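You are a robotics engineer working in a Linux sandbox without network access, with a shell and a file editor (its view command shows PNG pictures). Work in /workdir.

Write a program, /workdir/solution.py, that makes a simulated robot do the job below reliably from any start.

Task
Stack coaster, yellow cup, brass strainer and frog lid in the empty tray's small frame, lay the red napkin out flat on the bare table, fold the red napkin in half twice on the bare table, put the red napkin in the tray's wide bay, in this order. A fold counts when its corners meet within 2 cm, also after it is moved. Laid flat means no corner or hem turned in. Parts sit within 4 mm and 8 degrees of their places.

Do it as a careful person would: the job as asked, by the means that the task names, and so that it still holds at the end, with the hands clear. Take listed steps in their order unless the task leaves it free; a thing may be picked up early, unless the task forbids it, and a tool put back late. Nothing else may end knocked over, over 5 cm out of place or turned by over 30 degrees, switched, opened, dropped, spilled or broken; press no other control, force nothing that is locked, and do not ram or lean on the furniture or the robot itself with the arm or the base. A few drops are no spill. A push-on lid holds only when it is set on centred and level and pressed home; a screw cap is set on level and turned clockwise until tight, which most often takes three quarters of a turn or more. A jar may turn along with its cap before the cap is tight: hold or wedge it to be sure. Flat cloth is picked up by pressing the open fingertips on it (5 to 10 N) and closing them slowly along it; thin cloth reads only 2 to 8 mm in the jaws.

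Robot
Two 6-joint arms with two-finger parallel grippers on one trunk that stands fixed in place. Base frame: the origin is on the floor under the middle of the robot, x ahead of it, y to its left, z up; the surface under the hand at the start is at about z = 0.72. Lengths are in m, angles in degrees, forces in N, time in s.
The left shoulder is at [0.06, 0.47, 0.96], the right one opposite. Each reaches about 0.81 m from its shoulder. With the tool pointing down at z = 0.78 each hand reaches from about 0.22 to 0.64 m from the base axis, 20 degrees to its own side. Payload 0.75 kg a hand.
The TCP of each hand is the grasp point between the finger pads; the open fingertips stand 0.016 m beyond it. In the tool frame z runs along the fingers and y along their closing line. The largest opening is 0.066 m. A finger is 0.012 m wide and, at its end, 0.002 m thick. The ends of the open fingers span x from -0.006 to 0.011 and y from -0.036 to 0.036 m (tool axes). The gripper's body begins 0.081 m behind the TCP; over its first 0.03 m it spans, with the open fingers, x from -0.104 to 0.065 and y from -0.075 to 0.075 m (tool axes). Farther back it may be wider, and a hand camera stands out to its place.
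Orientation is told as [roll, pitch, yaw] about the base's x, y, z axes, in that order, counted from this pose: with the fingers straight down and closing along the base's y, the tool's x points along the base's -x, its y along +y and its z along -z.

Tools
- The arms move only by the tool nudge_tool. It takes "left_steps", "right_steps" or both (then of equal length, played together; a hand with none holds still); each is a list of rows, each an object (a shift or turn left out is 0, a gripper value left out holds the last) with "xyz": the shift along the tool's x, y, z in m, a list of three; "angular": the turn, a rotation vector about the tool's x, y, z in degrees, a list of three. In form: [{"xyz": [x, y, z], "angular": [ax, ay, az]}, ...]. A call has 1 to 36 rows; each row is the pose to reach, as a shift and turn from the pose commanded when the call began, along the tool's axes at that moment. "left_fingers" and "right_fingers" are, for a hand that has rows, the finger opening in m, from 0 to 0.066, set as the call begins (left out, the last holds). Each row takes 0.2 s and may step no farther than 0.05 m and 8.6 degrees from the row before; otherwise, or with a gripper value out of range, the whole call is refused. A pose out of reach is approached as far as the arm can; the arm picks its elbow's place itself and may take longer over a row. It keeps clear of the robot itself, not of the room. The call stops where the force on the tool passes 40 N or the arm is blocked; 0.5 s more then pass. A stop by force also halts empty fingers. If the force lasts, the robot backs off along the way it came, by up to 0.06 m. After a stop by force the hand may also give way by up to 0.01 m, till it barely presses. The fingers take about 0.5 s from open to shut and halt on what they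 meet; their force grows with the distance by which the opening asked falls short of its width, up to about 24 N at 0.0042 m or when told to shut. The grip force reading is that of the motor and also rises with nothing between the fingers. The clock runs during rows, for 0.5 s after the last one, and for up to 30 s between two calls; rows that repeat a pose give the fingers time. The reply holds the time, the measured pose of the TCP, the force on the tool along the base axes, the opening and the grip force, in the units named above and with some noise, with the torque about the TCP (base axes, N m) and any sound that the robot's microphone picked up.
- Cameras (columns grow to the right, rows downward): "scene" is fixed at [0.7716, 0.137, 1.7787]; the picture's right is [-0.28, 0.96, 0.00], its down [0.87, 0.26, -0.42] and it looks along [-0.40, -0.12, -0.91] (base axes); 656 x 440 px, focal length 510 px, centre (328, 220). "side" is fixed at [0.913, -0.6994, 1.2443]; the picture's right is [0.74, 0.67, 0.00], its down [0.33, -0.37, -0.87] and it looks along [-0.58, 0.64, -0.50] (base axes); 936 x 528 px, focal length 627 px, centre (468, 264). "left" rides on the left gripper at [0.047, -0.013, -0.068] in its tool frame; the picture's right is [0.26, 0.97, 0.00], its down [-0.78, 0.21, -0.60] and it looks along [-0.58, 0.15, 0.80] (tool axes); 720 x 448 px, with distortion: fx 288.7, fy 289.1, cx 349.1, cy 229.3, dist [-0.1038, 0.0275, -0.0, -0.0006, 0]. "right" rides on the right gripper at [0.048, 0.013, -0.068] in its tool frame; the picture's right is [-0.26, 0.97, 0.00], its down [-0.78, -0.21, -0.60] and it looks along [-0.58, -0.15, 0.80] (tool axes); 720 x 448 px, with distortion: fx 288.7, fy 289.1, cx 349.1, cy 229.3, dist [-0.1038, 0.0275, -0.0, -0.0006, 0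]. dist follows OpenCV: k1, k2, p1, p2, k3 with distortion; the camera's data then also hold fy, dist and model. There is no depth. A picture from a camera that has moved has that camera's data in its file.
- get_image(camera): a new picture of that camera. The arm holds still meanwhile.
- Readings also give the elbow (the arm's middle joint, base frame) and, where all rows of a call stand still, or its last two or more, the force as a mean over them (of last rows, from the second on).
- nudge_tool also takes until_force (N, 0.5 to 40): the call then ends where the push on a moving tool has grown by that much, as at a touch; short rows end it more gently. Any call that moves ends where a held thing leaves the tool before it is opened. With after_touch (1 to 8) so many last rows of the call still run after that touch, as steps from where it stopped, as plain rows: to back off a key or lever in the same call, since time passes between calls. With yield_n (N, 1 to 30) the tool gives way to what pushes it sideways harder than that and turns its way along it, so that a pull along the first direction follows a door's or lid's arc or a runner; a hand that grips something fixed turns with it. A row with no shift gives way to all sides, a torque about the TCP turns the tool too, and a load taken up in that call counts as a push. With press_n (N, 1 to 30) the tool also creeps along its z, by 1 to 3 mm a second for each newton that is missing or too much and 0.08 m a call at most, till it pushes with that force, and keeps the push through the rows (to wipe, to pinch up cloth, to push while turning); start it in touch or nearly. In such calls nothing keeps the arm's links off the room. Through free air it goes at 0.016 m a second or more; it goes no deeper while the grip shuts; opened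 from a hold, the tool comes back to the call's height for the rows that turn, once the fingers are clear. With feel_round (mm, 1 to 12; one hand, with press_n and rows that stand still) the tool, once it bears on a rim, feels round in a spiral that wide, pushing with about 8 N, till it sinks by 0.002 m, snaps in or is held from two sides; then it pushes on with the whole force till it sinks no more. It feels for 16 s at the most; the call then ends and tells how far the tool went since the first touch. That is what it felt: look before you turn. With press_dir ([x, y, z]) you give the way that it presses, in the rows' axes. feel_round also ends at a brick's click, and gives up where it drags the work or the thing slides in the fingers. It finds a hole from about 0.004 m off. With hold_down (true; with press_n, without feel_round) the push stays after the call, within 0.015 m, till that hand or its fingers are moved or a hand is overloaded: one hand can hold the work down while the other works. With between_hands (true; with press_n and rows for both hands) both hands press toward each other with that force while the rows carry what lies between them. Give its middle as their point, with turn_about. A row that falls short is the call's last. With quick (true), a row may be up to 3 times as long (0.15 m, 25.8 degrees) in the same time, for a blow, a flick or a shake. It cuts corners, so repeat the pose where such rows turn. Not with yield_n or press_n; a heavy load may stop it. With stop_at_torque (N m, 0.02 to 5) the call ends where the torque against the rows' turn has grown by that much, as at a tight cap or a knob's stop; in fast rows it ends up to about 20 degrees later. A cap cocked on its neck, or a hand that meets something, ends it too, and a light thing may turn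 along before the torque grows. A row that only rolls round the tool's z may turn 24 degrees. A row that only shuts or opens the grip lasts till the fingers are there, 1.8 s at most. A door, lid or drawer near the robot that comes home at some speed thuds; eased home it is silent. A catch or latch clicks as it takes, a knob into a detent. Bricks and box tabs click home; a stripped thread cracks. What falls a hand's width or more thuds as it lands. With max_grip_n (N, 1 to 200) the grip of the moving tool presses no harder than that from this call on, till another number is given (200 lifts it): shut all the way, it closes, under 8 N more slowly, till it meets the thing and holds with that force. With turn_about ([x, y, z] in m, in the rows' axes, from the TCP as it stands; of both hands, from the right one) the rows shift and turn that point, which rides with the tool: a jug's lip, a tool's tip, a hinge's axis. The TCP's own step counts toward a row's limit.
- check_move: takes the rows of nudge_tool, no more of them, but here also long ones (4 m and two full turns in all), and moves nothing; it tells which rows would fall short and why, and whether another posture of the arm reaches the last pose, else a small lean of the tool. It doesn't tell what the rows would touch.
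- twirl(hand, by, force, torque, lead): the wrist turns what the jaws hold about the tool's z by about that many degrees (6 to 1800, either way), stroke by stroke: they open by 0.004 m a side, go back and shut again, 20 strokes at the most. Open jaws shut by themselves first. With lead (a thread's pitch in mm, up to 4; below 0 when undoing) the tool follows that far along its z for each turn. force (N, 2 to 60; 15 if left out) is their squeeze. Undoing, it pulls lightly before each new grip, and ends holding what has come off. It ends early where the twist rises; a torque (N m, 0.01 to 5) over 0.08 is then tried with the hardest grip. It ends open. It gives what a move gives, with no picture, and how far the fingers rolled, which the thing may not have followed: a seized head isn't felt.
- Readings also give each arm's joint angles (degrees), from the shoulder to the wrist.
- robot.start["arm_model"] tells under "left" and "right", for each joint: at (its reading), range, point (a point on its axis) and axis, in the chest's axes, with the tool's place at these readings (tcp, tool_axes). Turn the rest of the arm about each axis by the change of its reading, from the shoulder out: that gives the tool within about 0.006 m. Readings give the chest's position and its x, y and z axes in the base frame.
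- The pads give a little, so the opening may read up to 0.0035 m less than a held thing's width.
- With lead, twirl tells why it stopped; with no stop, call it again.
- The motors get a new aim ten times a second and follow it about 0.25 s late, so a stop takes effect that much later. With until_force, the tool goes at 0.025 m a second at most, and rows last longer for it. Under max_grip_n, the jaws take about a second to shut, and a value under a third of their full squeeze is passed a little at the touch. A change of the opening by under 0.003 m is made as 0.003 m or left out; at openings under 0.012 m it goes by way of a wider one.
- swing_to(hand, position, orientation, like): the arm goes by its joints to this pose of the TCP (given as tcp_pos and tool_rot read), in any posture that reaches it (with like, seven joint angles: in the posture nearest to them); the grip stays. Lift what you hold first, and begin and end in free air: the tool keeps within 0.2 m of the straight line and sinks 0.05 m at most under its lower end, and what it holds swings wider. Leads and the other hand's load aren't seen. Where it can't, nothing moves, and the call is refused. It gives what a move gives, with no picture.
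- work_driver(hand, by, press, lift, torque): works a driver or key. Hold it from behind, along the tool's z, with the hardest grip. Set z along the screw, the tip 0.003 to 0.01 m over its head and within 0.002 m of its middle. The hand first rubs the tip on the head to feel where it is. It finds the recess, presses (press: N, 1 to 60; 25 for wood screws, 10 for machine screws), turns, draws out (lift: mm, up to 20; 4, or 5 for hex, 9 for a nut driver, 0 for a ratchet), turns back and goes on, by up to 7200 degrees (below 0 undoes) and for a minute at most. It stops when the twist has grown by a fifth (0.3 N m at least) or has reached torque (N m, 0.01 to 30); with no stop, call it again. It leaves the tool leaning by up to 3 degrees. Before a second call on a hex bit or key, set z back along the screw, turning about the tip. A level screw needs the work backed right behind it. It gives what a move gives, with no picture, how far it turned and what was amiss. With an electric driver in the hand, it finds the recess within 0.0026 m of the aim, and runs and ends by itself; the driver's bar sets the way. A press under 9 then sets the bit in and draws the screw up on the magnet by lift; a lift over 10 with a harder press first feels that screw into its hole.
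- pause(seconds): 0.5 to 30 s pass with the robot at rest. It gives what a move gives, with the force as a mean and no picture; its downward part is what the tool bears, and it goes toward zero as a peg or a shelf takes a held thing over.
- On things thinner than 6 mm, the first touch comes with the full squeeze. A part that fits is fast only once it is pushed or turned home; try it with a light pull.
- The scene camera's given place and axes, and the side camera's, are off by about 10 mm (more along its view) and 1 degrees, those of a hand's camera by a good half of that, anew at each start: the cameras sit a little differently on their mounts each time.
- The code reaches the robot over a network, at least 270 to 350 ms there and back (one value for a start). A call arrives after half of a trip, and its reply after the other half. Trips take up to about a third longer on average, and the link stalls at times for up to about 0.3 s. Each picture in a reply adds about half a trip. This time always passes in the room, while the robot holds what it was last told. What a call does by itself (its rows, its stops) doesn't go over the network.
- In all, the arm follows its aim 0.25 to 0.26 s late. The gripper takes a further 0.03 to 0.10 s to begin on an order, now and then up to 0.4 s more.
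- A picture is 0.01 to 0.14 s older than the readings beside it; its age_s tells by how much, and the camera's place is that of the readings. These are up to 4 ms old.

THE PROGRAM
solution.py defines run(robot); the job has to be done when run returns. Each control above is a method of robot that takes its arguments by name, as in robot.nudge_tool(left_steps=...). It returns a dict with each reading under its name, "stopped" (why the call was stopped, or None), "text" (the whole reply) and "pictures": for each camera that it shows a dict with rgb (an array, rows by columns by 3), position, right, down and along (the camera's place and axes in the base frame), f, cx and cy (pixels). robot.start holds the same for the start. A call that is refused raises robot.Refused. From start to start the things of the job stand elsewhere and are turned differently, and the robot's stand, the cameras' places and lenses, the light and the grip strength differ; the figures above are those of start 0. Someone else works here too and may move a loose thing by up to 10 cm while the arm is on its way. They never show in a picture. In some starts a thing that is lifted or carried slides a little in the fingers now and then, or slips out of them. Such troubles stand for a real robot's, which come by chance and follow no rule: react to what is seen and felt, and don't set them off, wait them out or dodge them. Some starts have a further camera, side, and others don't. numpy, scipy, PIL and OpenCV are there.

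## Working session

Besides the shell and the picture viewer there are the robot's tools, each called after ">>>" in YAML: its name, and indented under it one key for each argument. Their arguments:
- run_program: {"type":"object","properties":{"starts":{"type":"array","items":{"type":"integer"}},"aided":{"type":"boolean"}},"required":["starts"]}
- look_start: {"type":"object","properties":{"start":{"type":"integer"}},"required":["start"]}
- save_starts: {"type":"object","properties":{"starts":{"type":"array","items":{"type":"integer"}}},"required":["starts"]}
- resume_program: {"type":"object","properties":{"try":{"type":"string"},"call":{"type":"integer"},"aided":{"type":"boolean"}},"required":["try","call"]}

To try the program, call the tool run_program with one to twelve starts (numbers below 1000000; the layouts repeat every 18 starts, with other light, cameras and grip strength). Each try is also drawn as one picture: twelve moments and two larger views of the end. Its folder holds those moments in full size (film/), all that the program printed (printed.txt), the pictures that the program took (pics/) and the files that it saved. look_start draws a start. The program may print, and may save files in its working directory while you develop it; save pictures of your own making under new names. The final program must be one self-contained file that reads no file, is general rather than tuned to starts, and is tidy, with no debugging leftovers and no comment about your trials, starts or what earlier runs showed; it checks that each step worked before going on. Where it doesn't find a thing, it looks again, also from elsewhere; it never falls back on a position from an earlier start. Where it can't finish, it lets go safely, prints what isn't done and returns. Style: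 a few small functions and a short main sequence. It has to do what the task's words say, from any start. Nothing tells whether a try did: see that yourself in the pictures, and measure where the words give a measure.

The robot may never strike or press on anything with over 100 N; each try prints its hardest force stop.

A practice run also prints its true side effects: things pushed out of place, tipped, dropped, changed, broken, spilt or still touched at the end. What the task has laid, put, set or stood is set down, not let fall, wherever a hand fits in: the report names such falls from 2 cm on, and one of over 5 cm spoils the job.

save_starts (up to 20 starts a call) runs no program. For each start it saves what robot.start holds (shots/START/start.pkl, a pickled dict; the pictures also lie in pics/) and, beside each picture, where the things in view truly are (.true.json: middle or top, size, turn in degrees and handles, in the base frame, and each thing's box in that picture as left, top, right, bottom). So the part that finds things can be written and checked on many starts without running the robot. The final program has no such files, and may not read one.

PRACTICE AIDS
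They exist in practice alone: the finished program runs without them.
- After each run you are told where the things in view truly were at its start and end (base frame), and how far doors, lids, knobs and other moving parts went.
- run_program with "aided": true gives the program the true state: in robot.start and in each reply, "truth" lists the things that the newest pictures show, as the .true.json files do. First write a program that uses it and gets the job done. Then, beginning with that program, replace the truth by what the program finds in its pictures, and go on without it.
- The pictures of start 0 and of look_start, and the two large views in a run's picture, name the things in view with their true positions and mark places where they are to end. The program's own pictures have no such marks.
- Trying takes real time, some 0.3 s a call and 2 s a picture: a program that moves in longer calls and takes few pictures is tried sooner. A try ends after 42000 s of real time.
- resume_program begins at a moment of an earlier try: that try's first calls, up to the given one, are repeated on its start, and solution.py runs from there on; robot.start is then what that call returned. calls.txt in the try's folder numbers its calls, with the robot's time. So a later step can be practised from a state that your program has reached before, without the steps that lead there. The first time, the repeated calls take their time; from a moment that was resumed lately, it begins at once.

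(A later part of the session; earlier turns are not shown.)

```bash
cd /workdir; cat src/f_cloth.py src/g_lay.py
```

```text
# ---------------------------------------------------------------- seeing and gripping the napkin

SIDE = 0.268                 # length of a hem as it lies
HOLD = 0.121                 # half the distance between two hands that hold a hem by its corners
SWEEP = 0.057                # finger opening with which a corner is swept up
CREEP = 0.0035               # how far pressed fingertips slide away from the shoulder

Corner = namedtuple("Corner", "tip inward angle")


class Outline:
    """The napkin's outline in a square area of a picture, taken to lie at a height over the table."""

    def __init__(self, view, middle, half, height=0.003):
        cell = max(0.0007, half / 280)
        points = grid(middle[:2] - half, middle[:2] + half, cell, height)
        tints, seen = view.from_above(points)
        red = ndimage.binary_opening(seen & (tints[..., 0] - tints[..., 1] > (.2 if isinstance(view.mount, Arm) else .4)))
        hidden = cv2.morphologyEx(red.astype(np.uint8), cv2.MORPH_CLOSE, np.ones((61, 61))) * ~seen
        rims = cv2.findContours(red | hidden, cv2.RETR_EXTERNAL, cv2.CHAIN_APPROX_NONE)[0]
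        rim = max(rims, key=cv2.contourArea, default=np.zeros((1, 1, 2), np.int32))
        column, row = rim[:, 0].T
        run = np.r_[0, np.cumsum(norm(np.diff(points[row, column], axis=0)))]
        even = np.searchsorted(run, np.arange(0, run[-1] + 1e-6, 0.001)).clip(0, len(run) - 1)
        self.rim = points[row, column][even]
        self.real = ndimage.binary_erosion(seen, iterations=4)[row, column][even]
        self.area = cv2.contourArea(rim) * cell ** 2
        self.middle = points[cv2.fillPoly(np.zeros(red.shape, np.uint8), [rim], 1) > 0].mean(0)

    def tips(self, span=22, widest=125):
        """Its corners anticlockwise, as judged over span mm of the rim."""
        back, ahead = (unit(np.roll(self.rim, step, 0) - self.rim) for step in (span, -span))
        sharp = np.where(np.cross(ahead, back)[:, 2] > 0, dot(back, ahead), -1) + 1e-9 * np.arange(len(back))
        peaks = (sharp == ndimage.maximum_filter1d(sharp, 2 * span, mode="wrap")) & (sharp > np.cos(np.radians(widest)))
        found = []
        for index in np.flatnonzero(peaks & ndimage.minimum_filter1d(self.real, span, mode="wrap")):
            near, inward = np.take(self.rim, index + np.arange(-6, 7), 0, mode="wrap"), back[index] + ahead[index]
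            found.append(Corner(near[np.argmin(near @ inward)], heading(inward), np.degrees(np.arccos(sharp[index]))))
        return found

    def tip_near(self, point, within, **options):
        """The corner that is nearest to a point, or None."""
        near = [corner for corner in self.tips(**options) if norm((corner.tip - point)[:2]) < within]
        return min(near, key=lambda corner: norm((corner.tip - point)[:2]), default=None)

    def farthest(self, corner, way):
        """The point of the rim near a corner that lies farthest along a way; None if that is out of sight."""
        near = norm((self.rim - corner)[:, :2]) < .045
        index = np.argmax(self.rim @ way + near)
        return self.rim[index] if near[index] and self.real[index] else None

    def squared(self, corner, ways):
        """Where the two outermost edges near a corner would meet, given the ways out across them; None if hidden."""
        tip = self.farthest(corner, ways.sum(0))
        if tip is None:
            return None
        beyond = (self.rim[self.real & (norm(self.rim - tip) < .03)] - tip) @ ways.T
        return at_height(tip + beyond.max(0) @ ways, 0)

    def fills(self, length, width, slack):
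        """Whether it is about a rectangle of this size."""
        size = sorted(cv2.minAreaRect(self.rim[:, :2].astype(np.float32))[1])
        return np.allclose(size, [width, length], atol=slack) and self.area > (.92 - 6 * slack) * size[0] * size[1]

    def corners(self):
        """Its outermost points near left, near right, far right and far left."""
        yaw = wrap(cv2.minAreaRect(self.rim[:, :2].astype(np.float32))[2], 90)
        return np.array([self.rim[np.argmax(self.rim @ toward(yaw + 135 + 90 * k))] for k in range(4)])


def overview(rig, height=0.003):
    """The napkin's outline in the scene picture."""
    return Outline(look_over(rig), np.array([rig.room.edge + .2, TRAY.place[1] - .3]), 0.5, height)


def pinch_pose(tip, inward, bite, yaw, lean):
    """The fingertips on the table either side of a corner, reaching in from its tip as far as the bite."""
    pose = hand_pose([0, 0, 0], yaw, lean)
    end = apply(pose, np.outer(np.linspace(-.006, .011, 18), [1, 0, 0]))
    low = end[:, 2].min()
    return shifted(pose, at_height(tip + toward(inward) * (bite - max(end[end[:, 2] < low + .003] @ toward(inward))), -low))


def stance(rig, arm, tip, inward):
    """What the hand's easiest pinch of a corner costs, and its pose."""
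    bite, best = (P.get('bl', .025), P.get('cl', 35)) if arm is rig.left else (P.get('br', .0185), 10)
    options = np.array(list(product(range(-30, 31, 5), range(-20, 51, 5))))
    poses = np.array([pinch_pose(tip, inward, bite, inward + turn_, lean) for turn_, lean in options])
    over = rig.room.arm_strain(arm, poses, SWEEP)[1].max(1)
    brink = poses[:, 0, 3] - np.abs(poses[:, 0, 1]) * SWEEP / 2 < rig.room.edge
    costs = np.abs(options - [0, best]) @ [2, 1] + 3000 * np.maximum(over + .003, 0) + NO_WAY * (brink | (over > .005))
    return costs.min(), poses[costs.argmin()]


def cheapest(rig, arm, options, width):
    """Of these poses, each with a cost, the best one that the arm can take."""
    over = rig.room.arm_strain(arm, np.array([pose for _, pose in options]), width)[1].max(1)
    return options[np.argmin([cost for cost, _ in options] + 1e4 * np.maximum(over + .008, 0))][1]


def has_cloth(*arms):
    return all(.0006 < arm.width < .012 for arm in arms)


def viewpoint(rig, arm, point, yaw, lean, away):
    """A pose in reach, at about this heading and lean, from which the hand sees a point on the table."""
    return cheapest(rig, arm, [(abs(aside) + more, aimed(at_height(point, 0), yaw + aside, lean + more, away))
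                               for aside in range(-40, 41, 10) for more in range(0, 46, 5)], OPEN)


def close_up(rig, arm, tip, inward):
    """Looks at a corner with the hand, and returns where its tip truly is; None if it is not there."""
    yaw = heading(stance(rig, arm, tip, inward)[1][:3, 1]) - 90
    for lean, away in ((-5, .08), (15, .12)):
        rig.travel({arm: viewpoint(rig, arm, tip, yaw, lean, away)}, over=.1, grip=SWEEP)
        if corner := Outline(rig.look(arm), tip, .07).tip_near(tip, .03, widest=140):
            return corner
    return None


def sweep(rig, arm, goal):
    """Sets the open fingertips on the table and shuts them on the cloth between them."""
    aim = {arm: shifted(goal, toward(heading(arm.shoulder - goal[:3, 3])) * CREEP)}
    rig.steer(lifted(aim, .03), give=(0.003, 10, 10, 5), grip=SWEEP, max_grip_n=200)
    rig.lower(aim, hover=.014, within=.002)
    rig.press(arm, 6, 3)
    arm.floor = np.clip(arm.tip[2] - goal[2, 3] + .001, -.005, .002)
    DBG('pressed', arm, goal)
    for force in (6, 4, 3):
        if arm.width > .012:
            rig.press(arm, force, 2, grip=0)
    return has_cloth(arm)


def pinch_corner(rig, arm, corner):
    """Takes a corner of a single layer by its tip."""
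    found = close_up(rig, arm, corner.tip, corner.inward)
    cost, goal = stance(rig, arm, (found or corner).tip, corner.inward)
    return found and cost < NO_WAY and sweep(rig, arm, goal)


def edge_pose(point, yaw, lean):
    """A hand with the lowest part of its fingertips on a point."""
    return hand_pose(point, yaw, lean) @ frame(position=[-.0025 - .0085 * np.clip(lean / 8, -1, 1), 0, 0])


def poise(rig, arm, point, width):
    """Brings the fingertips down to a point."""
    goal = {arm: cheapest(rig, arm, [(lean, edge_pose(point, heading(point - arm.shoulder), lean)) for lean in range(0, 46, 5)], width)}
    rig.travel(lifted(goal, .03), over=.09, grip=width)
    rig.move(goal, speed=0.04, free=False)


def stroke_out(rig, start, end):
    """Brushes low over a corner that is turned in, and so turns it out."""
    arm = min(rig.arms, key=lambda arm: norm(end - arm.shoulder))
    poise(rig, arm, at_height(start, .007), .02)
    rig.steer({arm: shifted(arm.pose, at_height(end, .004) - arm.tip)}, give=LEVEL, speed=0.04, free=False)
    DBG('stroked', arm, end)
    rig.steer(lifted(now([arm]), .05), give=FREE)


def tow(rig, point, by, width=.04):
    """Draws the fingertips along the table, and the cloth with them unless it is held."""
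    arm = min(rig.arms, key=lambda arm: norm(point + by / 2 - arm.shoulder) + (arm.tip[2] < TABLE + .015))
    poise(rig, arm, at_height(point, .004), width)
    rig.press(arm, 3, 3)
    rig.steer({arm: shifted(arm.pose, by + unit(by) * .01)}, give=LEVEL, speed=0.05, **arm.pressing(3))
    rig.steer(lifted(now([arm]), .05), give=FREE)


def let_go(rig, arms, width=0.045):
    """Opens and lifts those of the hands that are not wide open."""
    if arms := [arm for arm in arms if arm.width < .063]:
        rig.stay(arms, grip=width)
        rig.steer(lifted(now(arms), .05), give=FREE, speed=0.08)




# ---------------------------------------------------------------- laying the napkin out

def lane(room, x, half):
    """The lowest and highest y along which a thing of this half width can be drawn over bare table toward x."""
    free = [y for y in np.arange(DISH.place[1], TRAY.place[1], .005)
            if room.bare([at_height([x + ahead, y], 0) for ahead in np.arange(0, SIDE, .02)], 0.005)]
    if len(free) * .005 < SIDE:
        raise Trouble("there is no room on the table for the napkin")
    half = min(half, (free[-1] - free[0]) / 2)
    return free[0] + half, free[-1] - half


def lay_site(room):
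    """Where the middle of the flat napkin's near hem is to lie."""
    x = max(room.edge + .035, .29)
    return at_height([x, np.clip(0, *lane(room, x, SIDE / 2 + .05))], 0)


def take_wad(rig, arm, wad, yaw):
    """Pinches a wad of the heaped napkin lightly, at about this heading."""
    goal = cheapest(rig, arm, [(abs(turn_) + lean, hand_pose(wad, yaw + turn_, lean))
                               for turn_ in range(-70, 71, 10) for lean in range(0, 41, 5)], .06)
    rig.travel({arm: shifted(goal, UP * .07)}, grip=.06, max_grip_n=12)
    if rig.room.top_near(wad, 0) > TABLE and not still_there(DISH, rig.look(arm)):
        return False
    rig.lower({arm: goal}, hover=.035, within=.002)
    rig.press(arm, 6, 3)
    rig.press(arm, 6, 1, grip=0)
    return arm.width > .001


def draw_out(rig, heap, site):
    """Draws the heap low out of the dish and round a bend, hand after hand, so that two corners trail flat."""
    yaw, y = DISH.yaw + 90, min(TRAY.place[1] - .225, DISH.place[1] + .39)
    wad = at_height(heap + toward(yaw - 10) * .043, .075)
    out = wad + toward(max(yaw, 70)) * .13
    bend = at_height([max(site[0] + .075, out[0] + out[1] + .04 - y), y], .065)
    way = [(wad, yaw), *zip(np.linspace(out, bend - [0, .04, 0], 6), np.linspace(yaw, 88, 6)),
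           (bend + [.025, -.01, 0], 70), (bend + [.095, 0, -.015], 50)]
    for arm, about in ((rig.right, 0), (rig.left, -180)):
        part = list(takewhile(lambda station: norm((station[0] - arm.shoulder)[:2]) < .7, way))
        if len(part) < 2 or not take_wad(rig, arm, at_height(part[0][0], .008), part[0][1] + about):
            return
        twist, way = heading(arm.pose[:3, 1]) - 90 - part[0][1], way[len(part) - 1:]
        part.append((at_height(part[-1][0], .015), part[-1][1]))
        rig.steer(*[{arm: hand_pose(tip, yaw + twist, 10)} for tip, yaw in part], speed=0.1, free=False)
        let_go(rig, [arm])
        park(rig)


def lies_open(room, outline):
    """Whether the napkin lies stretched out on the bare table, square to the robot."""
    corners = outline.corners()
    return (outline.fills(.28, .27, .02) and outline.area > .062 and room.bare(.92 * corners + .08 * outline.middle, 0)
            and abs(heading(corners[2:].sum(0) - corners[:2].sum(0))) < 12)


def dog_ear(outline):
    """The fold of a corner of the open napkin that is turned in, and where that corner belongs; or None."""
    corners = outline.corners()
    for corner, ahead, across, behind in (np.roll(corners, step, 0) for step in range(4)):
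        place = across + unit(ahead + behind - 2 * across) * .385
        fold = outline.rim[np.argmin(norm(outline.rim - place))]
        if not outline.tip_near(corner, .012, span=16, widest=145 if norm(fold - across) > .338 else 110):
            return fold, place
    return None


def handy(rig, arm, tip, inward, margin=.012, cost=110):
    """Whether a hand can pinch a corner there."""
    return rig.room.bare([tip], margin) and stance(rig, arm, tip, inward)[0] < cost


def fetch(rig, arm, tip, inward):
    """Draws a corner over the bare table into the reach of the hand that is to pinch it."""
    point, shifts = tip + toward(inward) * .035, [toward(way) * by for way in range(0, 360, 20) for by in np.arange(.04, .21, .02)]
    for shift in sorted(shifts, key=lambda shift: norm(tip + shift - arm.shoulder) + 2 * norm(shift)):
        if handy(rig, arm, tip + shift, inward, .02, 100):
            bare = [place for place in np.linspace(point, point + toward(inward) * .1, 6) if rig.room.bare([place], .025)]
            return bare and tow(rig, bare[0], shift)


def best_pair(rig, outline, tried, slant):
    """A corner for each hand: best both ends of a straight hem, and not at places that have been tried.

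    The hem that trailed out of the dish is the one without twists. slant tells how it was last left.
    """
    def cost(pair):
        chord = pair[1].tip - pair[0].tip
        first, last = (np.argmin(norm(outline.rim - corner.tip)) for corner in pair)
        rim = np.roll(outline.rim, -first, 0)[:(last - first) % len(outline.rim) + 1]
        bulge, askew = np.abs(np.cross(rim - rim[0], unit(chord))).max(), wrap(heading(chord) + 90)
        return (bulge + max(.17 - norm(chord), 0) / 2 + np.interp(askew, [-180, -105, 0, 105, 180], [.3, 0, 0, .005, .3])
                + sum(max(angle - 98, 0) / 600 - .02 * handy(rig, arm, tip, inward) for arm, (tip, inward, angle) in zip(rig.arms, pair))
                + abs(askew - slant) / 700
                + sum(.03 for tips in tried if norm(tips - [corner.tip for corner in pair]).max() < .045))

    pairs = [pair for pair in permutations(outline.tips(widest=140), 2) if norm(pair[0].tip - pair[1].tip) > .1]
    if not pairs:
        raise Trouble("cannot see two corners of the napkin")
    return min(pairs, key=cost)


def straighten(rig, corner):
    """Pulls the hem straight between the right hand and its other corner, and returns that as it then lies."""
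    chord, arm = rig.right.tip - corner.tip, rig.right
    if norm(chord) > .23:
        return corner
    way, yaw = heading(chord) + np.clip(wrap(-40 - heading(chord)), -25, 25), heading(arm.pose[:3, 1]) - 90
    rig.steer(lifted(now([arm]), .04), *[
        {arm: hand_pose(at_height(corner.tip + toward(way) * away, height), yaw + share * wrap(way + 135 - yaw), 10)}
        for away, height, share in ((.205, .1, .6), (.235, .08, 1), (.24, .04, 1))], speed=0.1, free=False)
    corner = Outline(rig.look(), corner.tip, .18).tip_near(corner.tip + toward(way - 90) * .04, .1, widest=125)
    DBG('pulled', corner, way)
    return corner


def spread(rig, site, half):
    """Lifts the napkin by the two held corners, twice half apart, and lays it down from its far hem to the site."""
    def hem(ahead, height, lean=10):
        return {arm: hand_pose(site + [ahead, half * side, height + arm.floor], -45 * side, lean)
                for arm, side in zip(rig.arms, (1, -1))}

    far = min(.345, .675 - site[0])
    rig.steer(lifted(now(rig.arms), .04), speed=0.08)
    rig.steer(hem(.08, .15), hem(.2, .31, 35), hem(far, .30, 55), give=(0.003, 15, 20, 15), free=False)
    rig.steer(hem(far - .005, .245, 55), hem(.205, .21, 35), hem(.125, .16, 20), hem(.055, .08), hem(.012, .025),
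              give=(0.002, 15, 20, 15), speed=0.1, free=False)
    rig.steer(hem(.002, .006), speed=0.06, free=False)


def lay_by(rig, pair, site):
    """Lays the napkin out by two corners. False if it did not come to that."""
    DBG('hem', dict(zip(rig.arms, pair)))
    for arm, (tip, inward, _), least in zip(rig.arms, pair, (rig.room.edge + .02, 0)):
        if not handy(rig, arm, np.maximum(tip, [least, -1, 0]), inward):
            fetch(rig, arm, tip, inward)
            return False
    other = pinch_corner(rig, rig.right, pair[1]) and straighten(rig, pair[0])
    if not (other and has_cloth(rig.right) and pinch_corner(rig, rig.left, other)):
        return False
    sharp = max(other.angle, pair[1].angle) < 110
    spread(rig, site, HOLD if sharp else np.clip(norm(rig.left.tip - rig.right.tip) / 2, .085, HOLD))
    rig.steer({rig.left: shifted(tilted(rig.left.pose, 135, P.get('back', 25)), -UP * .003)}, speed=0.06, free=False)
    DBG('release', rig.left)
    return True


def lay_out(rig):
    """Lays the napkin out flat on the bare table."""
    tried, slant, strokes = [], 0, count()
    for attempt in range(P.get('lay', 14)):
        outline, site = overview(rig), lay_site(rig.room)
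        is_open, ear = lies_open(rig.room, outline), dog_ear(outline)
        if is_open and not ear:
            return
        with suppress(Trouble):
            if is_open and next(strokes) % 3 < 2:
                stroke_out(rig, ear[0] - unit(ear[1] - ear[0]) * .055, ear[1])
            elif norm((outline.middle - DISH.place)[:2]) < .12:
                slant = 60
                draw_out(rig, overview(rig, .02).middle, site)
            else:
                pair = best_pair(rig, outline, tried, slant)
                tried.append(np.array([corner.tip for corner in pair]))
                slant *= not lay_by(rig, pair, site)
        let_go(rig, rig.arms)
    raise Trouble("the napkin does not lie flat")
```

```bash
cd /workdir; cat src/h_fold.py src/h_turn.py src/i_main.py
```

```text
# ---------------------------------------------------------------- the first fold
# The hands pinch both ends of the napkin's middle line and lift it by them. Then they draw it toward the robot
# and down, so that the two hanging halves come to lie on each other.
P = {}

RIDGE = (0.001, 20, 6, 3)    # how readily hands yield that hold this line
HEMS = ([0, 3], [1, 2])      # near and far corner of the left and the right hem
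# Stations of the draw: distance from its end, height, and tilt of the hands.
DRAW = [(.215, .15, 10), (.21, .128, 10), (.16, .105, 12), (.11, .083, 17), (.055, .055, 25), (0, .02, 35)]


def radial(arm, point, line):
    """The heading along a line that points away from the arm's shoulder."""
    outward = heading(point - arm.shoulder)
    return outward + wrap(line - outward, 180)


def hem_axes(corners, hem):
    """The directions along a hem, and out of the cloth there."""
    near, far = corners[hem]
    along = unit(far - near)
    return along, np.cross(along, UP) * np.sign(np.cross(along, UP) @ (near - corners.mean(0)))


def hem_ends(outlines, corners, hem):
    """Both ends of a hem, each in the outline for its corner; None where hidden."""
    along, out = hem_axes(corners, hem)
    return [outlines[k].farthest(corners[k], way * along + .3 * out) for k, way in zip(hem, (-1, 1))]


def corner_outlines(rig, corners, hems):
    """The napkin's outline at both ends of each hand's hem, as that hand sees it from above."""
    outlines, line = {}, heading(corners[0] - corners[1])
    for ends in zip(*hems.values()):
        rig.travel({arm: aimed(at_height(corners[k], 0), radial(arm, corners.mean(0), line), 0, .09)
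                    for arm, k in zip(hems, ends)}, over=.07, grip=.06)
        for arm, k in zip(hems, ends):
            outlines[k] = Outline(rig.look(arm), .6 * corners[k] + .4 * corners.mean(0), .14)
    return outlines


def hem_middle(whole, outlines, corners, hem):
    """The point that is to be pinched on a hem; None if the hem is not where it was."""
    (along, out), ends = hem_axes(corners, hem), hem_ends(outlines, corners, hem)
    if any(end is None for end in ends):
        return None
    quarter = max(norm(ends[1] - ends[0]), .26) / 4
    middle = ends[1] - along * (quarter + .069) if hem == HEMS[0] else ends[0] + along * (quarter + .0675)
    rim = np.vstack([whole.rim] + [outlines[k].rim[outlines[k].real] for k in hem]) - middle
    rim = rim[(np.abs(rim @ along) < .03) & (np.abs(rim @ out) < .035)]
    if len(rim) < 30:
        return None
    return at_height(middle + out * (np.median(rim @ out) - .014), .002)


def line_grips(rig, points, width):
    """Both hands' poses on two points: in reach, clear of each other and leaning inward a little."""
    leans, line = np.arange(-50, 51, 5), heading(points[0] - points[1])
    picks = np.indices((len(leans), len(leans))).reshape(2, -1)
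    poses = {arm: np.array([tilted(edge_pose(point, radial(arm, np.mean(points, 0), line), lean), line - 90, P.get('bias', .8)) for lean in leans])[pick]
             for arm, point, pick in zip(rig.arms, points, picks)}
    strain = rig.room.strain(poses, dict.fromkeys(poses, width + .008), rig.arms).max(1)
    best = np.argmin(((np.abs(leans) - 15) ** 2 + 30 * (leans < 0) + 500 * (np.abs(leans) < 15))[picks].sum(0) / 1e6 + strain)
    DBG('grips', leans[picks[:, best]], strain[best], points)
    return {arm: poses[arm][best] for arm in poses} if strain[best] < Room.MARGIN else None


def bear_down(rig, shifts, grip=None, force=8):
    """Presses the hands on the table while their fingertips swing along it, about the point where the arm gives."""
    swings = {arm: np.r_[shift[:2], 0, np.cross(shift, UP) / .28] for arm, shift in shifts.items()}
    down = -unit(sum(arm.pose[2, :3] for arm in shifts))
    rig.send({arm: [arm.row(nudged(arm.sent, swing * share)) for share in (.5, 1, 1)] for arm, swing in swings.items()},
             grip, {"press_n": force, "press_dir": down.tolist()})


def ease_off(rig, arms):
    """Raises pressed hands until their fingertips just leave the table."""
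    pressed = now(arms)
    for _ in range(8):
        if low := {arm: pose for arm, pose in pressed.items() if arm.tip[2] < pose[2, 3] + .0007}:
            rig.move(lifted(low, .0025))
    DBG('eased', pressed)


def land(rig, arm, goal):
    """Presses the open fingertips on the cloth, again and again until they are centred on the goal."""
    aim, inward = goal, unit((arm.shoulder - goal[:3, 3]) * [1, 1, 0])
    for attempt in range(3):
        for height in (.05, .03)[not attempt:]:
            rig.move(lifted({arm: aim}, height))
        rig.move({arm: aim}, speed=0.04, free=False)
        bear_down(rig, {arm: inward * .0056})
        miss = (arm.tip - goal[:3, 3]) * [1, 1, 0]
        DBG('land', arm, goal)
        if abs(miss @ goal[:3, 1]) < .002 and norm(miss) < .0045:
            break
        aim = shifted(aim, -.55 * miss)


def pinch_line(rig, goals, width):
    """Shuts both hands on the cloth, so that one straight ridge rises between them."""
    rig.travel(lifted(goals, .04), over=.06, give=RIDGE, grip=width, max_grip_n=200)
    DBG('before', goals, width)
    for arm in sorted(goals, key=lambda arm: goals[arm][0, 3]):
        land(rig, arm, goals[arm])
    DBG('stage', goals, width)
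    for share in P.get('grips', (.75, .5)):
        shifts = {arm: goal[:3, 1] * ((goal[:3, 3] - arm.tip) @ goal[:3, 1]) * .8 for arm, goal in goals.items()}
        bear_down(rig, shifts, share * width)
        DBG('stage', goals, width)
    ease_off(rig, goals)
    rig.stay(goals, grip=0)


def pinch_middle(rig):
    """Pinches the napkin's middle line, anew if it slips, and pulls it taut.

    Returns the poses of the hands as if they held it so on the table, or None.
    """
    for width in (.033, .036, .039):
        whole = overview(rig)
        corners = whole.corners()
        outlines = corner_outlines(rig, corners, dict(zip(rig.arms, HEMS)))
        points = [hem_middle(whole, outlines, corners, hem) for hem in HEMS]
        if any(point is None for point in points) or not (goals := line_grips(rig, points, width)):
            continue
        line = points[0] - points[1]
        pull = unit(line) * np.clip(.26 - norm(line), .01, .03) / 2
        held = {arm: shifted(goals[arm], pull * side) for arm, side in zip(rig.arms, (1, -1))}
        pinch_line(rig, goals, width)
        for wider, (arm, hem, point) in product((.003, .006, .003), zip(rig.arms, HEMS, points)):
            if not has_cloth(arm):
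                moved = hem_middle(whole, corner_outlines(rig, corners, {arm: hem}), corners, hem)
                if moved is not None:
                    pinch_line(rig, {arm: shifted(goals[arm], moved - point)}, width + wider)
        if has_cloth(*rig.arms):
            rig.steer(lifted(now(rig.arms), .015), lifted(held, .03), give=RIDGE, speed=0.06)
            DBG('trial')
            if has_cloth(*rig.arms):
                return held
            rig.steer(lifted(goals, .002), give=RIDGE, speed=0.05, free=False)
        bear_down(rig, {arm: 0 * UP for arm in rig.arms}, width)
        let_go(rig, rig.arms, width)
    return None


def carried(held, place, yaw, tilt):
    """The hands that hold a line, moved so that it lies at a place across a heading, and tilted toward that."""
    left, right = (pose[:3, 3] for pose in held.values())
    motion = level(place, yaw) @ np.linalg.inv(level(at_height((left + right) / 2, 0), heading(left - right) - 90))
    return {arm: tilted(motion @ pose, yaw, tilt) for arm, pose in held.items()}


def draw_stations(held, end):
    return [carried(held, end + [ahead, 0, height], 0, tilt) for ahead, height, tilt in DRAW]


def draw_ends(rig):
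    """Points where the draw can end, each with a cost: best with a gap to the dish, and in reach of the left hand."""
    x = max(rig.room.edge + .016, .305)
    low, high = lane(rig.room, x, SIDE / 2 + .012)
    ends = [at_height([x + ahead, aside], 0)
            for aside in np.linspace(max(low, -.1), max(min(high, .12), low), 13) for ahead in (0, .012, .025)]
    return [(abs(end[1] - max(.045, low + .07)) + abs(end[0] - .33) + 4 * max(norm((end - rig.left.shoulder)[:2]) - .55, 0), end)
            for end in ends]


def easiest_end(rig, held):
    """The end of the draw for which the hands have to turn aside least."""
    def cost(option):
        stations = fill(draw_stations(held, option[1]), 0.04, 12)
        eased, strain = rig.ease(stations, RIDGE)
        twist = max(norm(gap(planned[arm], poses[arm])[1][::2]) for planned, poses in zip(stations, eased) for arm in held)
        return option[0] + 15 * strain + .2 * twist

    return min(draw_ends(rig), key=cost)[1]


def draw_down(rig, held):
    """Lifts the pinched line, draws the napkin down toward the robot and lets go."""
    line = rig.left.tip - rig.right.tip
    (ahead, height, tilt), yaw, end = DRAW[0], wrap(heading(line) - 90), easiest_end(rig, held)
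    first, last = at_height(rig.right.tip + line / 2, height), end + [ahead, 0, height]
    rig.steer(lifted(held, height - .005), give=RIDGE, speed=0.08)
    rig.steer(*[carried(held, first + (last - first) * share ** 2, yaw * (1 - share), tilt * share)
                for share in (.25, .5, .75, 1)], give=RIDGE, speed=0.1)
    DBG('hang')
    rig.steer(*draw_stations(held, end)[1:], give=RIDGE, speed=0.06)
    DBG('down', end)
    rig.stay(rig.arms, grip=.025)
    rig.steer({arm: shifted(arm.pose, [-.012, 0, .03]) for arm in rig.arms}, speed=0.05)
    rig.steer(lifted(now(rig.arms), .05), give=FREE)


def fold_once(rig):
    """Folds the flat napkin in half. True if it then lies as a neat strip."""
    held = pinch_middle(rig)
    if not held:
        return False
    draw_down(rig, held)
    return overview(rig).fills(.283, .143, .018)


# ---------------------------------------------------------------- the second fold, and stowing
# One hand lifts an end of the folded napkin a little by its crease. The other one passes a finger under the raised
# hem and along it to the open corner. So it takes all layers there by their faces, flat and in line.

# Stations of that finger: shares of its depth and of the hem, height and share of its roll; and height of the crease.
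SLIDE = [(-.9, 1, .03, 1, .05), (-.3, 1, .014, 1, .05), (.95, 1, .004, 1, .05), (1, 1, .028, 1, .05), (1, .45, .02, .5, .04), (1, 0, .014, 0, .025)]


class End:
    """The right (side 1) or left end of the folded napkin. Its axes run into the cloth, to the crease and up."""

    def __init__(self, corner, yaw, side, opposite=None):
        self.corner, self.yaw, self.side, self.opposite = at_height(corner, 0), yaw, side, opposite
        self.axes = np.array([toward(yaw), toward(yaw + 90 * side), UP])

    def at(self, *offset):
        return self.corner + np.array(offset) @ self.axes

    def sight(self, view):
        """Puts the open corner where a picture shows it. False if it does not."""
        corner = Outline(view, self.corner, .08, .006).squared(self.corner, -self.axes[:2])
        DBG('sight', self, corner)
        self.corner = self.corner if corner is None else corner
        return corner is not None

    def crease_hand(self, tip, share):
        """The hand that holds the crease, after a share of the turn."""
        return tilted(hand_pose(tip, self.yaw + 190 + 135 * share), self.yaw - 125, 32)

    def corner_hand(self, tip, tilt, lean, roll=0):
        """The hand that holds the open corner, tilted into the cloth, leaning and rolled away from the crease."""
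        return tilted(hand_pose(tip, self.yaw - (90 + roll) * self.side, lean), self.yaw, tilt)


def standing(pose, width, point):
    """The tilted hand, opened to a width, with the middle of its lower fingertip just over a point."""
    edge = apply(pose, [[x, -np.sign(pose[2, 1]) * (width / 2 + .002), 0] for x in (-.006, .011)])
    return shifted(pose, point - np.r_[edge.mean(0)[:2], edge[:, 2].min()])


def pinch_crease(rig, arm, end, guess, along, tilt):
    """Pins the layers near the crease's end with one fingertip, and rolls the crease up against it with the other."""
    width = .036
    rig.travel({arm: viewpoint(rig, arm, guess, end.yaw + 180, 20, .09)}, grip=width, max_grip_n=200)
    crease = Outline(rig.look(arm), guess, .07, .006).squared(guess, end.axes[:2] * [[-1], [1]])
    if crease is None:
        return False
    DBG('crease', end, crease)

    def hand(lean, short):
        pose = tilted(hand_pose(crease, end.yaw + 180, lean), end.yaw - 90 * end.side, tilt)
        return standing(pose, width, crease + [along + short, P.get('edge', .012), .002] @ end.axes)

    goal = cheapest(rig, arm, [(abs(lean - 20) + 1500 * short, hand(lean, short))
                               for lean in range(5, 56, 5) for short in np.arange(0, .041, .005)], width)
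    end.short = max((goal[:3, 3] - crease) @ end.axes[0] - along, 0)
    rig.steer({arm: shifted(goal, UP * .03)})
    rig.lower({arm: goal}, hover=.012, within=.003)
    for grip in np.linspace(width, .009, 4):
        behind = (arm.tip - goal[:3, 3]) @ end.axes[1] + P.get('follow', .3) * (width - grip) / 2
        bear_down(rig, {arm: -end.axes[1] * behind * (grip < width)}, grip, P.get('fm', 5))
        DBG('closing', arm)
    ease_off(rig, [arm])
    rig.stay([arm], grip=0)
    DBG('pinched', end, arm)
    return has_cloth(arm)


def take_corner(rig, arm, lifter, end, bite):
    """Raises the pinched crease, slides a finger in under it and on to the open corner, and shuts the hand there."""
    def raised(height):
        return {lifter: shifted(pinch, [0, -height ** 2 / .22, height] @ end.axes)}

    inset, slit = (.024, P.get('slit', .006)) if end.side > 0 else (.03, P.get('slit3', .03))

    def slide(tilt, lean, back, roll):
        run = (lifter.tip - end.corner) @ end.axes[1] - inset - .005
        return [{arm: standing(end.corner_hand(end.corner, tilt, lean - back * rolled, roll * rolled), OPEN if into < 1 else slit,
                               end.at(into * bite, inset + run * share, height))} | raised(crease)
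                for into, share, height, rolled, crease in SLIDE]

    pinch = tilted(lifter.pose, end.yaw - 90 * end.side, max(30 - np.degrees(abs(lifter.pose[2, 1])), 0))
    rig.steer(raised(.03), raised(.05), speed=0.05)
    if not (end.sight(rig.look(arm)) and has_cloth(lifter)):
        rig.steer(raised(.015), speed=0.05)
        return False
    way = min((slide(*angles) for angles in product((57, 53, 49, 45), (10, -5), (0, 12, 24), (0, 15, 30))),
              key=lambda way: max(rig.strain(way), .002))
    for part, grip in ((way[:2], None), (way[2:3], None), ([{arm: way[3][arm]}], slit), (way[4:], None)):
        rig.steer(*part, give=(.001, 5, 10, 10), speed=0.05, grip=grip)
        DBG('slide', end, arm)
    end.bite, end.span = end.axes @ (arm.tip - end.corner), max((pinch[:3, 3] - arm.tip) @ end.axes[1], .095)
    end.ear = bite + .006
    rig.stay([arm], grip=0)
    return has_cloth(arm, lifter)


def slip_off(rig, arm):
    """Opens the hand a little and draws it back along its fingers."""
    rig.stay([arm], grip=.024)
    rig.steer({arm: arm.pose @ frame(position=-UP * .065)}, give=FREE, speed=0.06)


def take_end(rig, side, along, bite, tilt, thickness):
    """Takes an end of the folded napkin in both hands, anew while layers are missing. Returns the end, or None."""
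    lifter, taker = rig.arms[::side]
    for least in (thickness, thickness, 0, 0):
        corners = overview(rig).corners()
        crease, corner, opposite = corners[[1, 2, 3] if side > 0 else [0, 3, 2]]
        end = End(corner, heading(side * np.array([1, -1, -1, 1]) @ corners), side, opposite)
        DBG('end', end)
        rig.travel({taker: end.corner_hand(end.at(-.03, -.01, .085), 30, 0)}, grip=OPEN, max_grip_n=200)
        taken = pinch_crease(rig, lifter, end, crease, along, tilt) and take_corner(rig, taker, lifter, end, bite)
        DBG('taken', end, taken)
        if taken and taker.width > least:
            return end
        tilt = np.clip(tilt + (2 if has_cloth(lifter) else -3), 4, 13)
        for arm in (taker, lifter):
            slip_off(rig, arm)
    return None


def apart(poses):
    left, right = poses.values()
    return norm((left - right)[:3, 3])


def turn_over(rig, end):
    """Draws the strip along by its held end, turns that over like a page and lays it on the other end.

    How high the end is lifted sets the length of the upper half.
    """
    def hands(angle, radius):
        ray, share = [-np.cos(np.radians(angle)), 0, np.sin(np.radians(angle))] @ far.axes, angle / 180
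        tip = far.at(-SIDE / 2, end.bite[1] - P.get('out', .002) * share, .004) + ray * radius
        return {rig.left: far.crease_hand(tip + far.axes[1] * (end.span - .007 + .003 * share) + ray * ((end.ear - .008) * share - end.short), share),
                rig.right: far.corner_hand(tip, 60 - 50 * share, 10)}

    def swing(*stations):
        rig.steer(*(way := [hands(*station) for station in stations]), give=TAUT, speed=0.06)
        end.span += apart(now(rig.arms)) - apart(way[-1])

    x, y, _ = end.opposite
    clear = DISH.place[1] + .085 * np.abs(toward(DISH.yaw)).sum()
    far, lift, reach = End([x, min(max(clear + SIDE / 2 + .01, (x - .42) / 2), y)], 90, 1), SIDE / 2 - end.ear - P.get('lift', .0105), SIDE / 2 - end.ear - P.get('reach', .007)
    first = hands(25, .09)
    ahead = far.axes[0] * max(rig.right.tip[1] - first[rig.right][1, 3] - .04, 0)
    rig.steer({arm: shifted(first[arm], ahead) for arm in rig.arms}, give=TAUT, speed=0.06, free=False)
    for stations in (((25, .09), (60, .08)), ((90, lift), (120, lift - .005)), ((145, reach), (165, reach))):
        swing(*stations)
        view, lower = rig.look(rig.right), End(far.corner, -90, -1)
        view.clear[:, :int(view.project(rig.right.tip)[0]) + 10] = 0
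        lower.sight(view)
        far.corner = lower.corner
        DBG('far', far)
    for _ in range(8):
        taut = apart(now(rig.arms))
        end.span -= .005
        swing((165, reach))
        if apart(now(rig.arms)) < taut - .0022:
            break
    rig.steer(hands(P.get('last', 174), reach), give=TAUT, speed=0.04, free=False)
    DBG('far', far)
    smooth_off(rig, min(far.corner[1] + P.get('wipe', .033), TRAY.place[1] - .163))


def smooth_off(rig, y):
    """Lets go of the hem that stands up between the fingers, and wipes it down to the left as far as y."""
    rig.stay(rig.arms, grip=P.get('op', .026))
    DBG('off', rig.right)
    rig.steer({arm: shifted(arm.pose, [0, y - arm.tip[1], P.get('rise', 0)]) for arm in rig.arms}, give=TAUT, speed=0.04)
    DBG('off', rig.right)
    rig.steer(lifted(now(rig.arms), .07), give=FREE)


def fold_again(rig):
    """Folds the strip in half."""
    end = take_end(rig, 1, P.get('along2', .025), P.get('bite2', .037), P.get('tilt2', 7.5), 0)
    if not end:
        return False
    turn_over(rig, end)
    return overview(rig).fills(.145, .14, .018)


def fold_napkin(rig):
    """Lays the napkin out and folds it twice; begins anew if a fold does not come out."""
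    for attempt in range(P.get('tries', 3)):
        lay_out(rig)
        if fold_once(rig) and fold_again(rig):
            return
        let_go(rig, rig.arms)
    raise Trouble("the corners do not meet")


# Stations of the hand that lays the folded napkin down: x, y and height from its middle, lean and tilt.
STAND = [(-.005, -.07, .19, 30, 0), (-.005, -.074, .15, 30, 5), (.012, -.055, .122, 20, 15), (.02, -.012, .095, 13, 28),
         (.024, .018, .058, 12, 38), (.032, .028, .03, 12, 40), (.044, .032, .02, 12, 40)]


def make_room(rig):
    """Draws the folded napkin away from the stack, if a hand would not fit between them."""
    corners = overview(rig).corners()
    by = corners[[0, 3], 1].mean() - TRAY.place[1] + .3
    if by > .015:
        tow(rig, corners[1:3].mean(0) + [0, .035, 0], toward(-90) * by)


def stow(rig):
    """Lifts the folded napkin by its open corner, stands it on its fold in the tray's wide bay and lays it down."""
    def hand(place, x, y, height, lean, tilt):
        return {rig.left: place @ tilted(hand_pose([x, y, height], 0, lean), -90, tilt)}

    make_room(rig)
    end = take_end(rig, -1, P.get('along3', .045), P.get('bite3', .05), P.get('tilt3', 11), .00205)
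    if not end:
        raise Trouble("cannot pick up the folded napkin")
    slip_off(rig, rig.right)
    park(rig, [rig.right])
    here, bay = level(end.at(.07, .07, 0), end.yaw + 90), TRAY.pose @ frame(position=[0, .044, .006])
    rig.steer(*[hand(here, *station) for station in ((.04, .03, .07, 15, 32), (.01, .02, .13, 25, 15), (-.02, .03, .19, 30, 0))], speed=0.08)
    DBG('carry', 'up')
    rig.travel(hand(bay, 0, -.02, .28, 30, 0), over=.29, give=HELD, speed=0.12)
    for way in (STAND[:2], STAND[2:4], STAND[4:]):
        rig.steer(*[hand(bay, *station) for station in way], give=TAUT, speed=0.07)
        DBG('carry', 'lay')
    slip_off(rig, rig.left)
    DBG('off', rig.left)
    if not overview(rig).fills(.145, .14, .03):
        raise Trouble("the napkin has come unfolded")


def DBG(*a):
    pass


# ---------------------------------------------------------------- the job

def withdraw(rig):
    """Sets down whatever the hands still hold, and takes them clear."""
    for arm in rig.arms:
        if .0006 < arm.width < .059:
            floor = rig.room.top_near(arm.tip, .03) + .003
            rig.move({arm: shifted(arm.pose, UP * min(0, floor - arm.tip[2]))}, speed=0.04, free=False, until_force=10)
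            rig.stay([arm], grip=OPEN)
            rig.move(lifted(now([arm]), .06), speed=0.06)
    park(rig)


def run(robot):
    rig = Rig(robot)
    steps = {"find the things": survey,
             **{f"stack the {part.name}": partial(stack, part=part) for part in PARTS},
             "lay out and fold the napkin": fold_napkin,
             "put the napkin in the tray": stow}
    try:
        for name in list(steps):
            steps[name](rig)
            del steps[name]
    except Trouble as trouble:
        print(f"Not done: {'; '.join(steps)}. Reason: {trouble}.")
        with suppress(Trouble):
            withdraw(rig)
```

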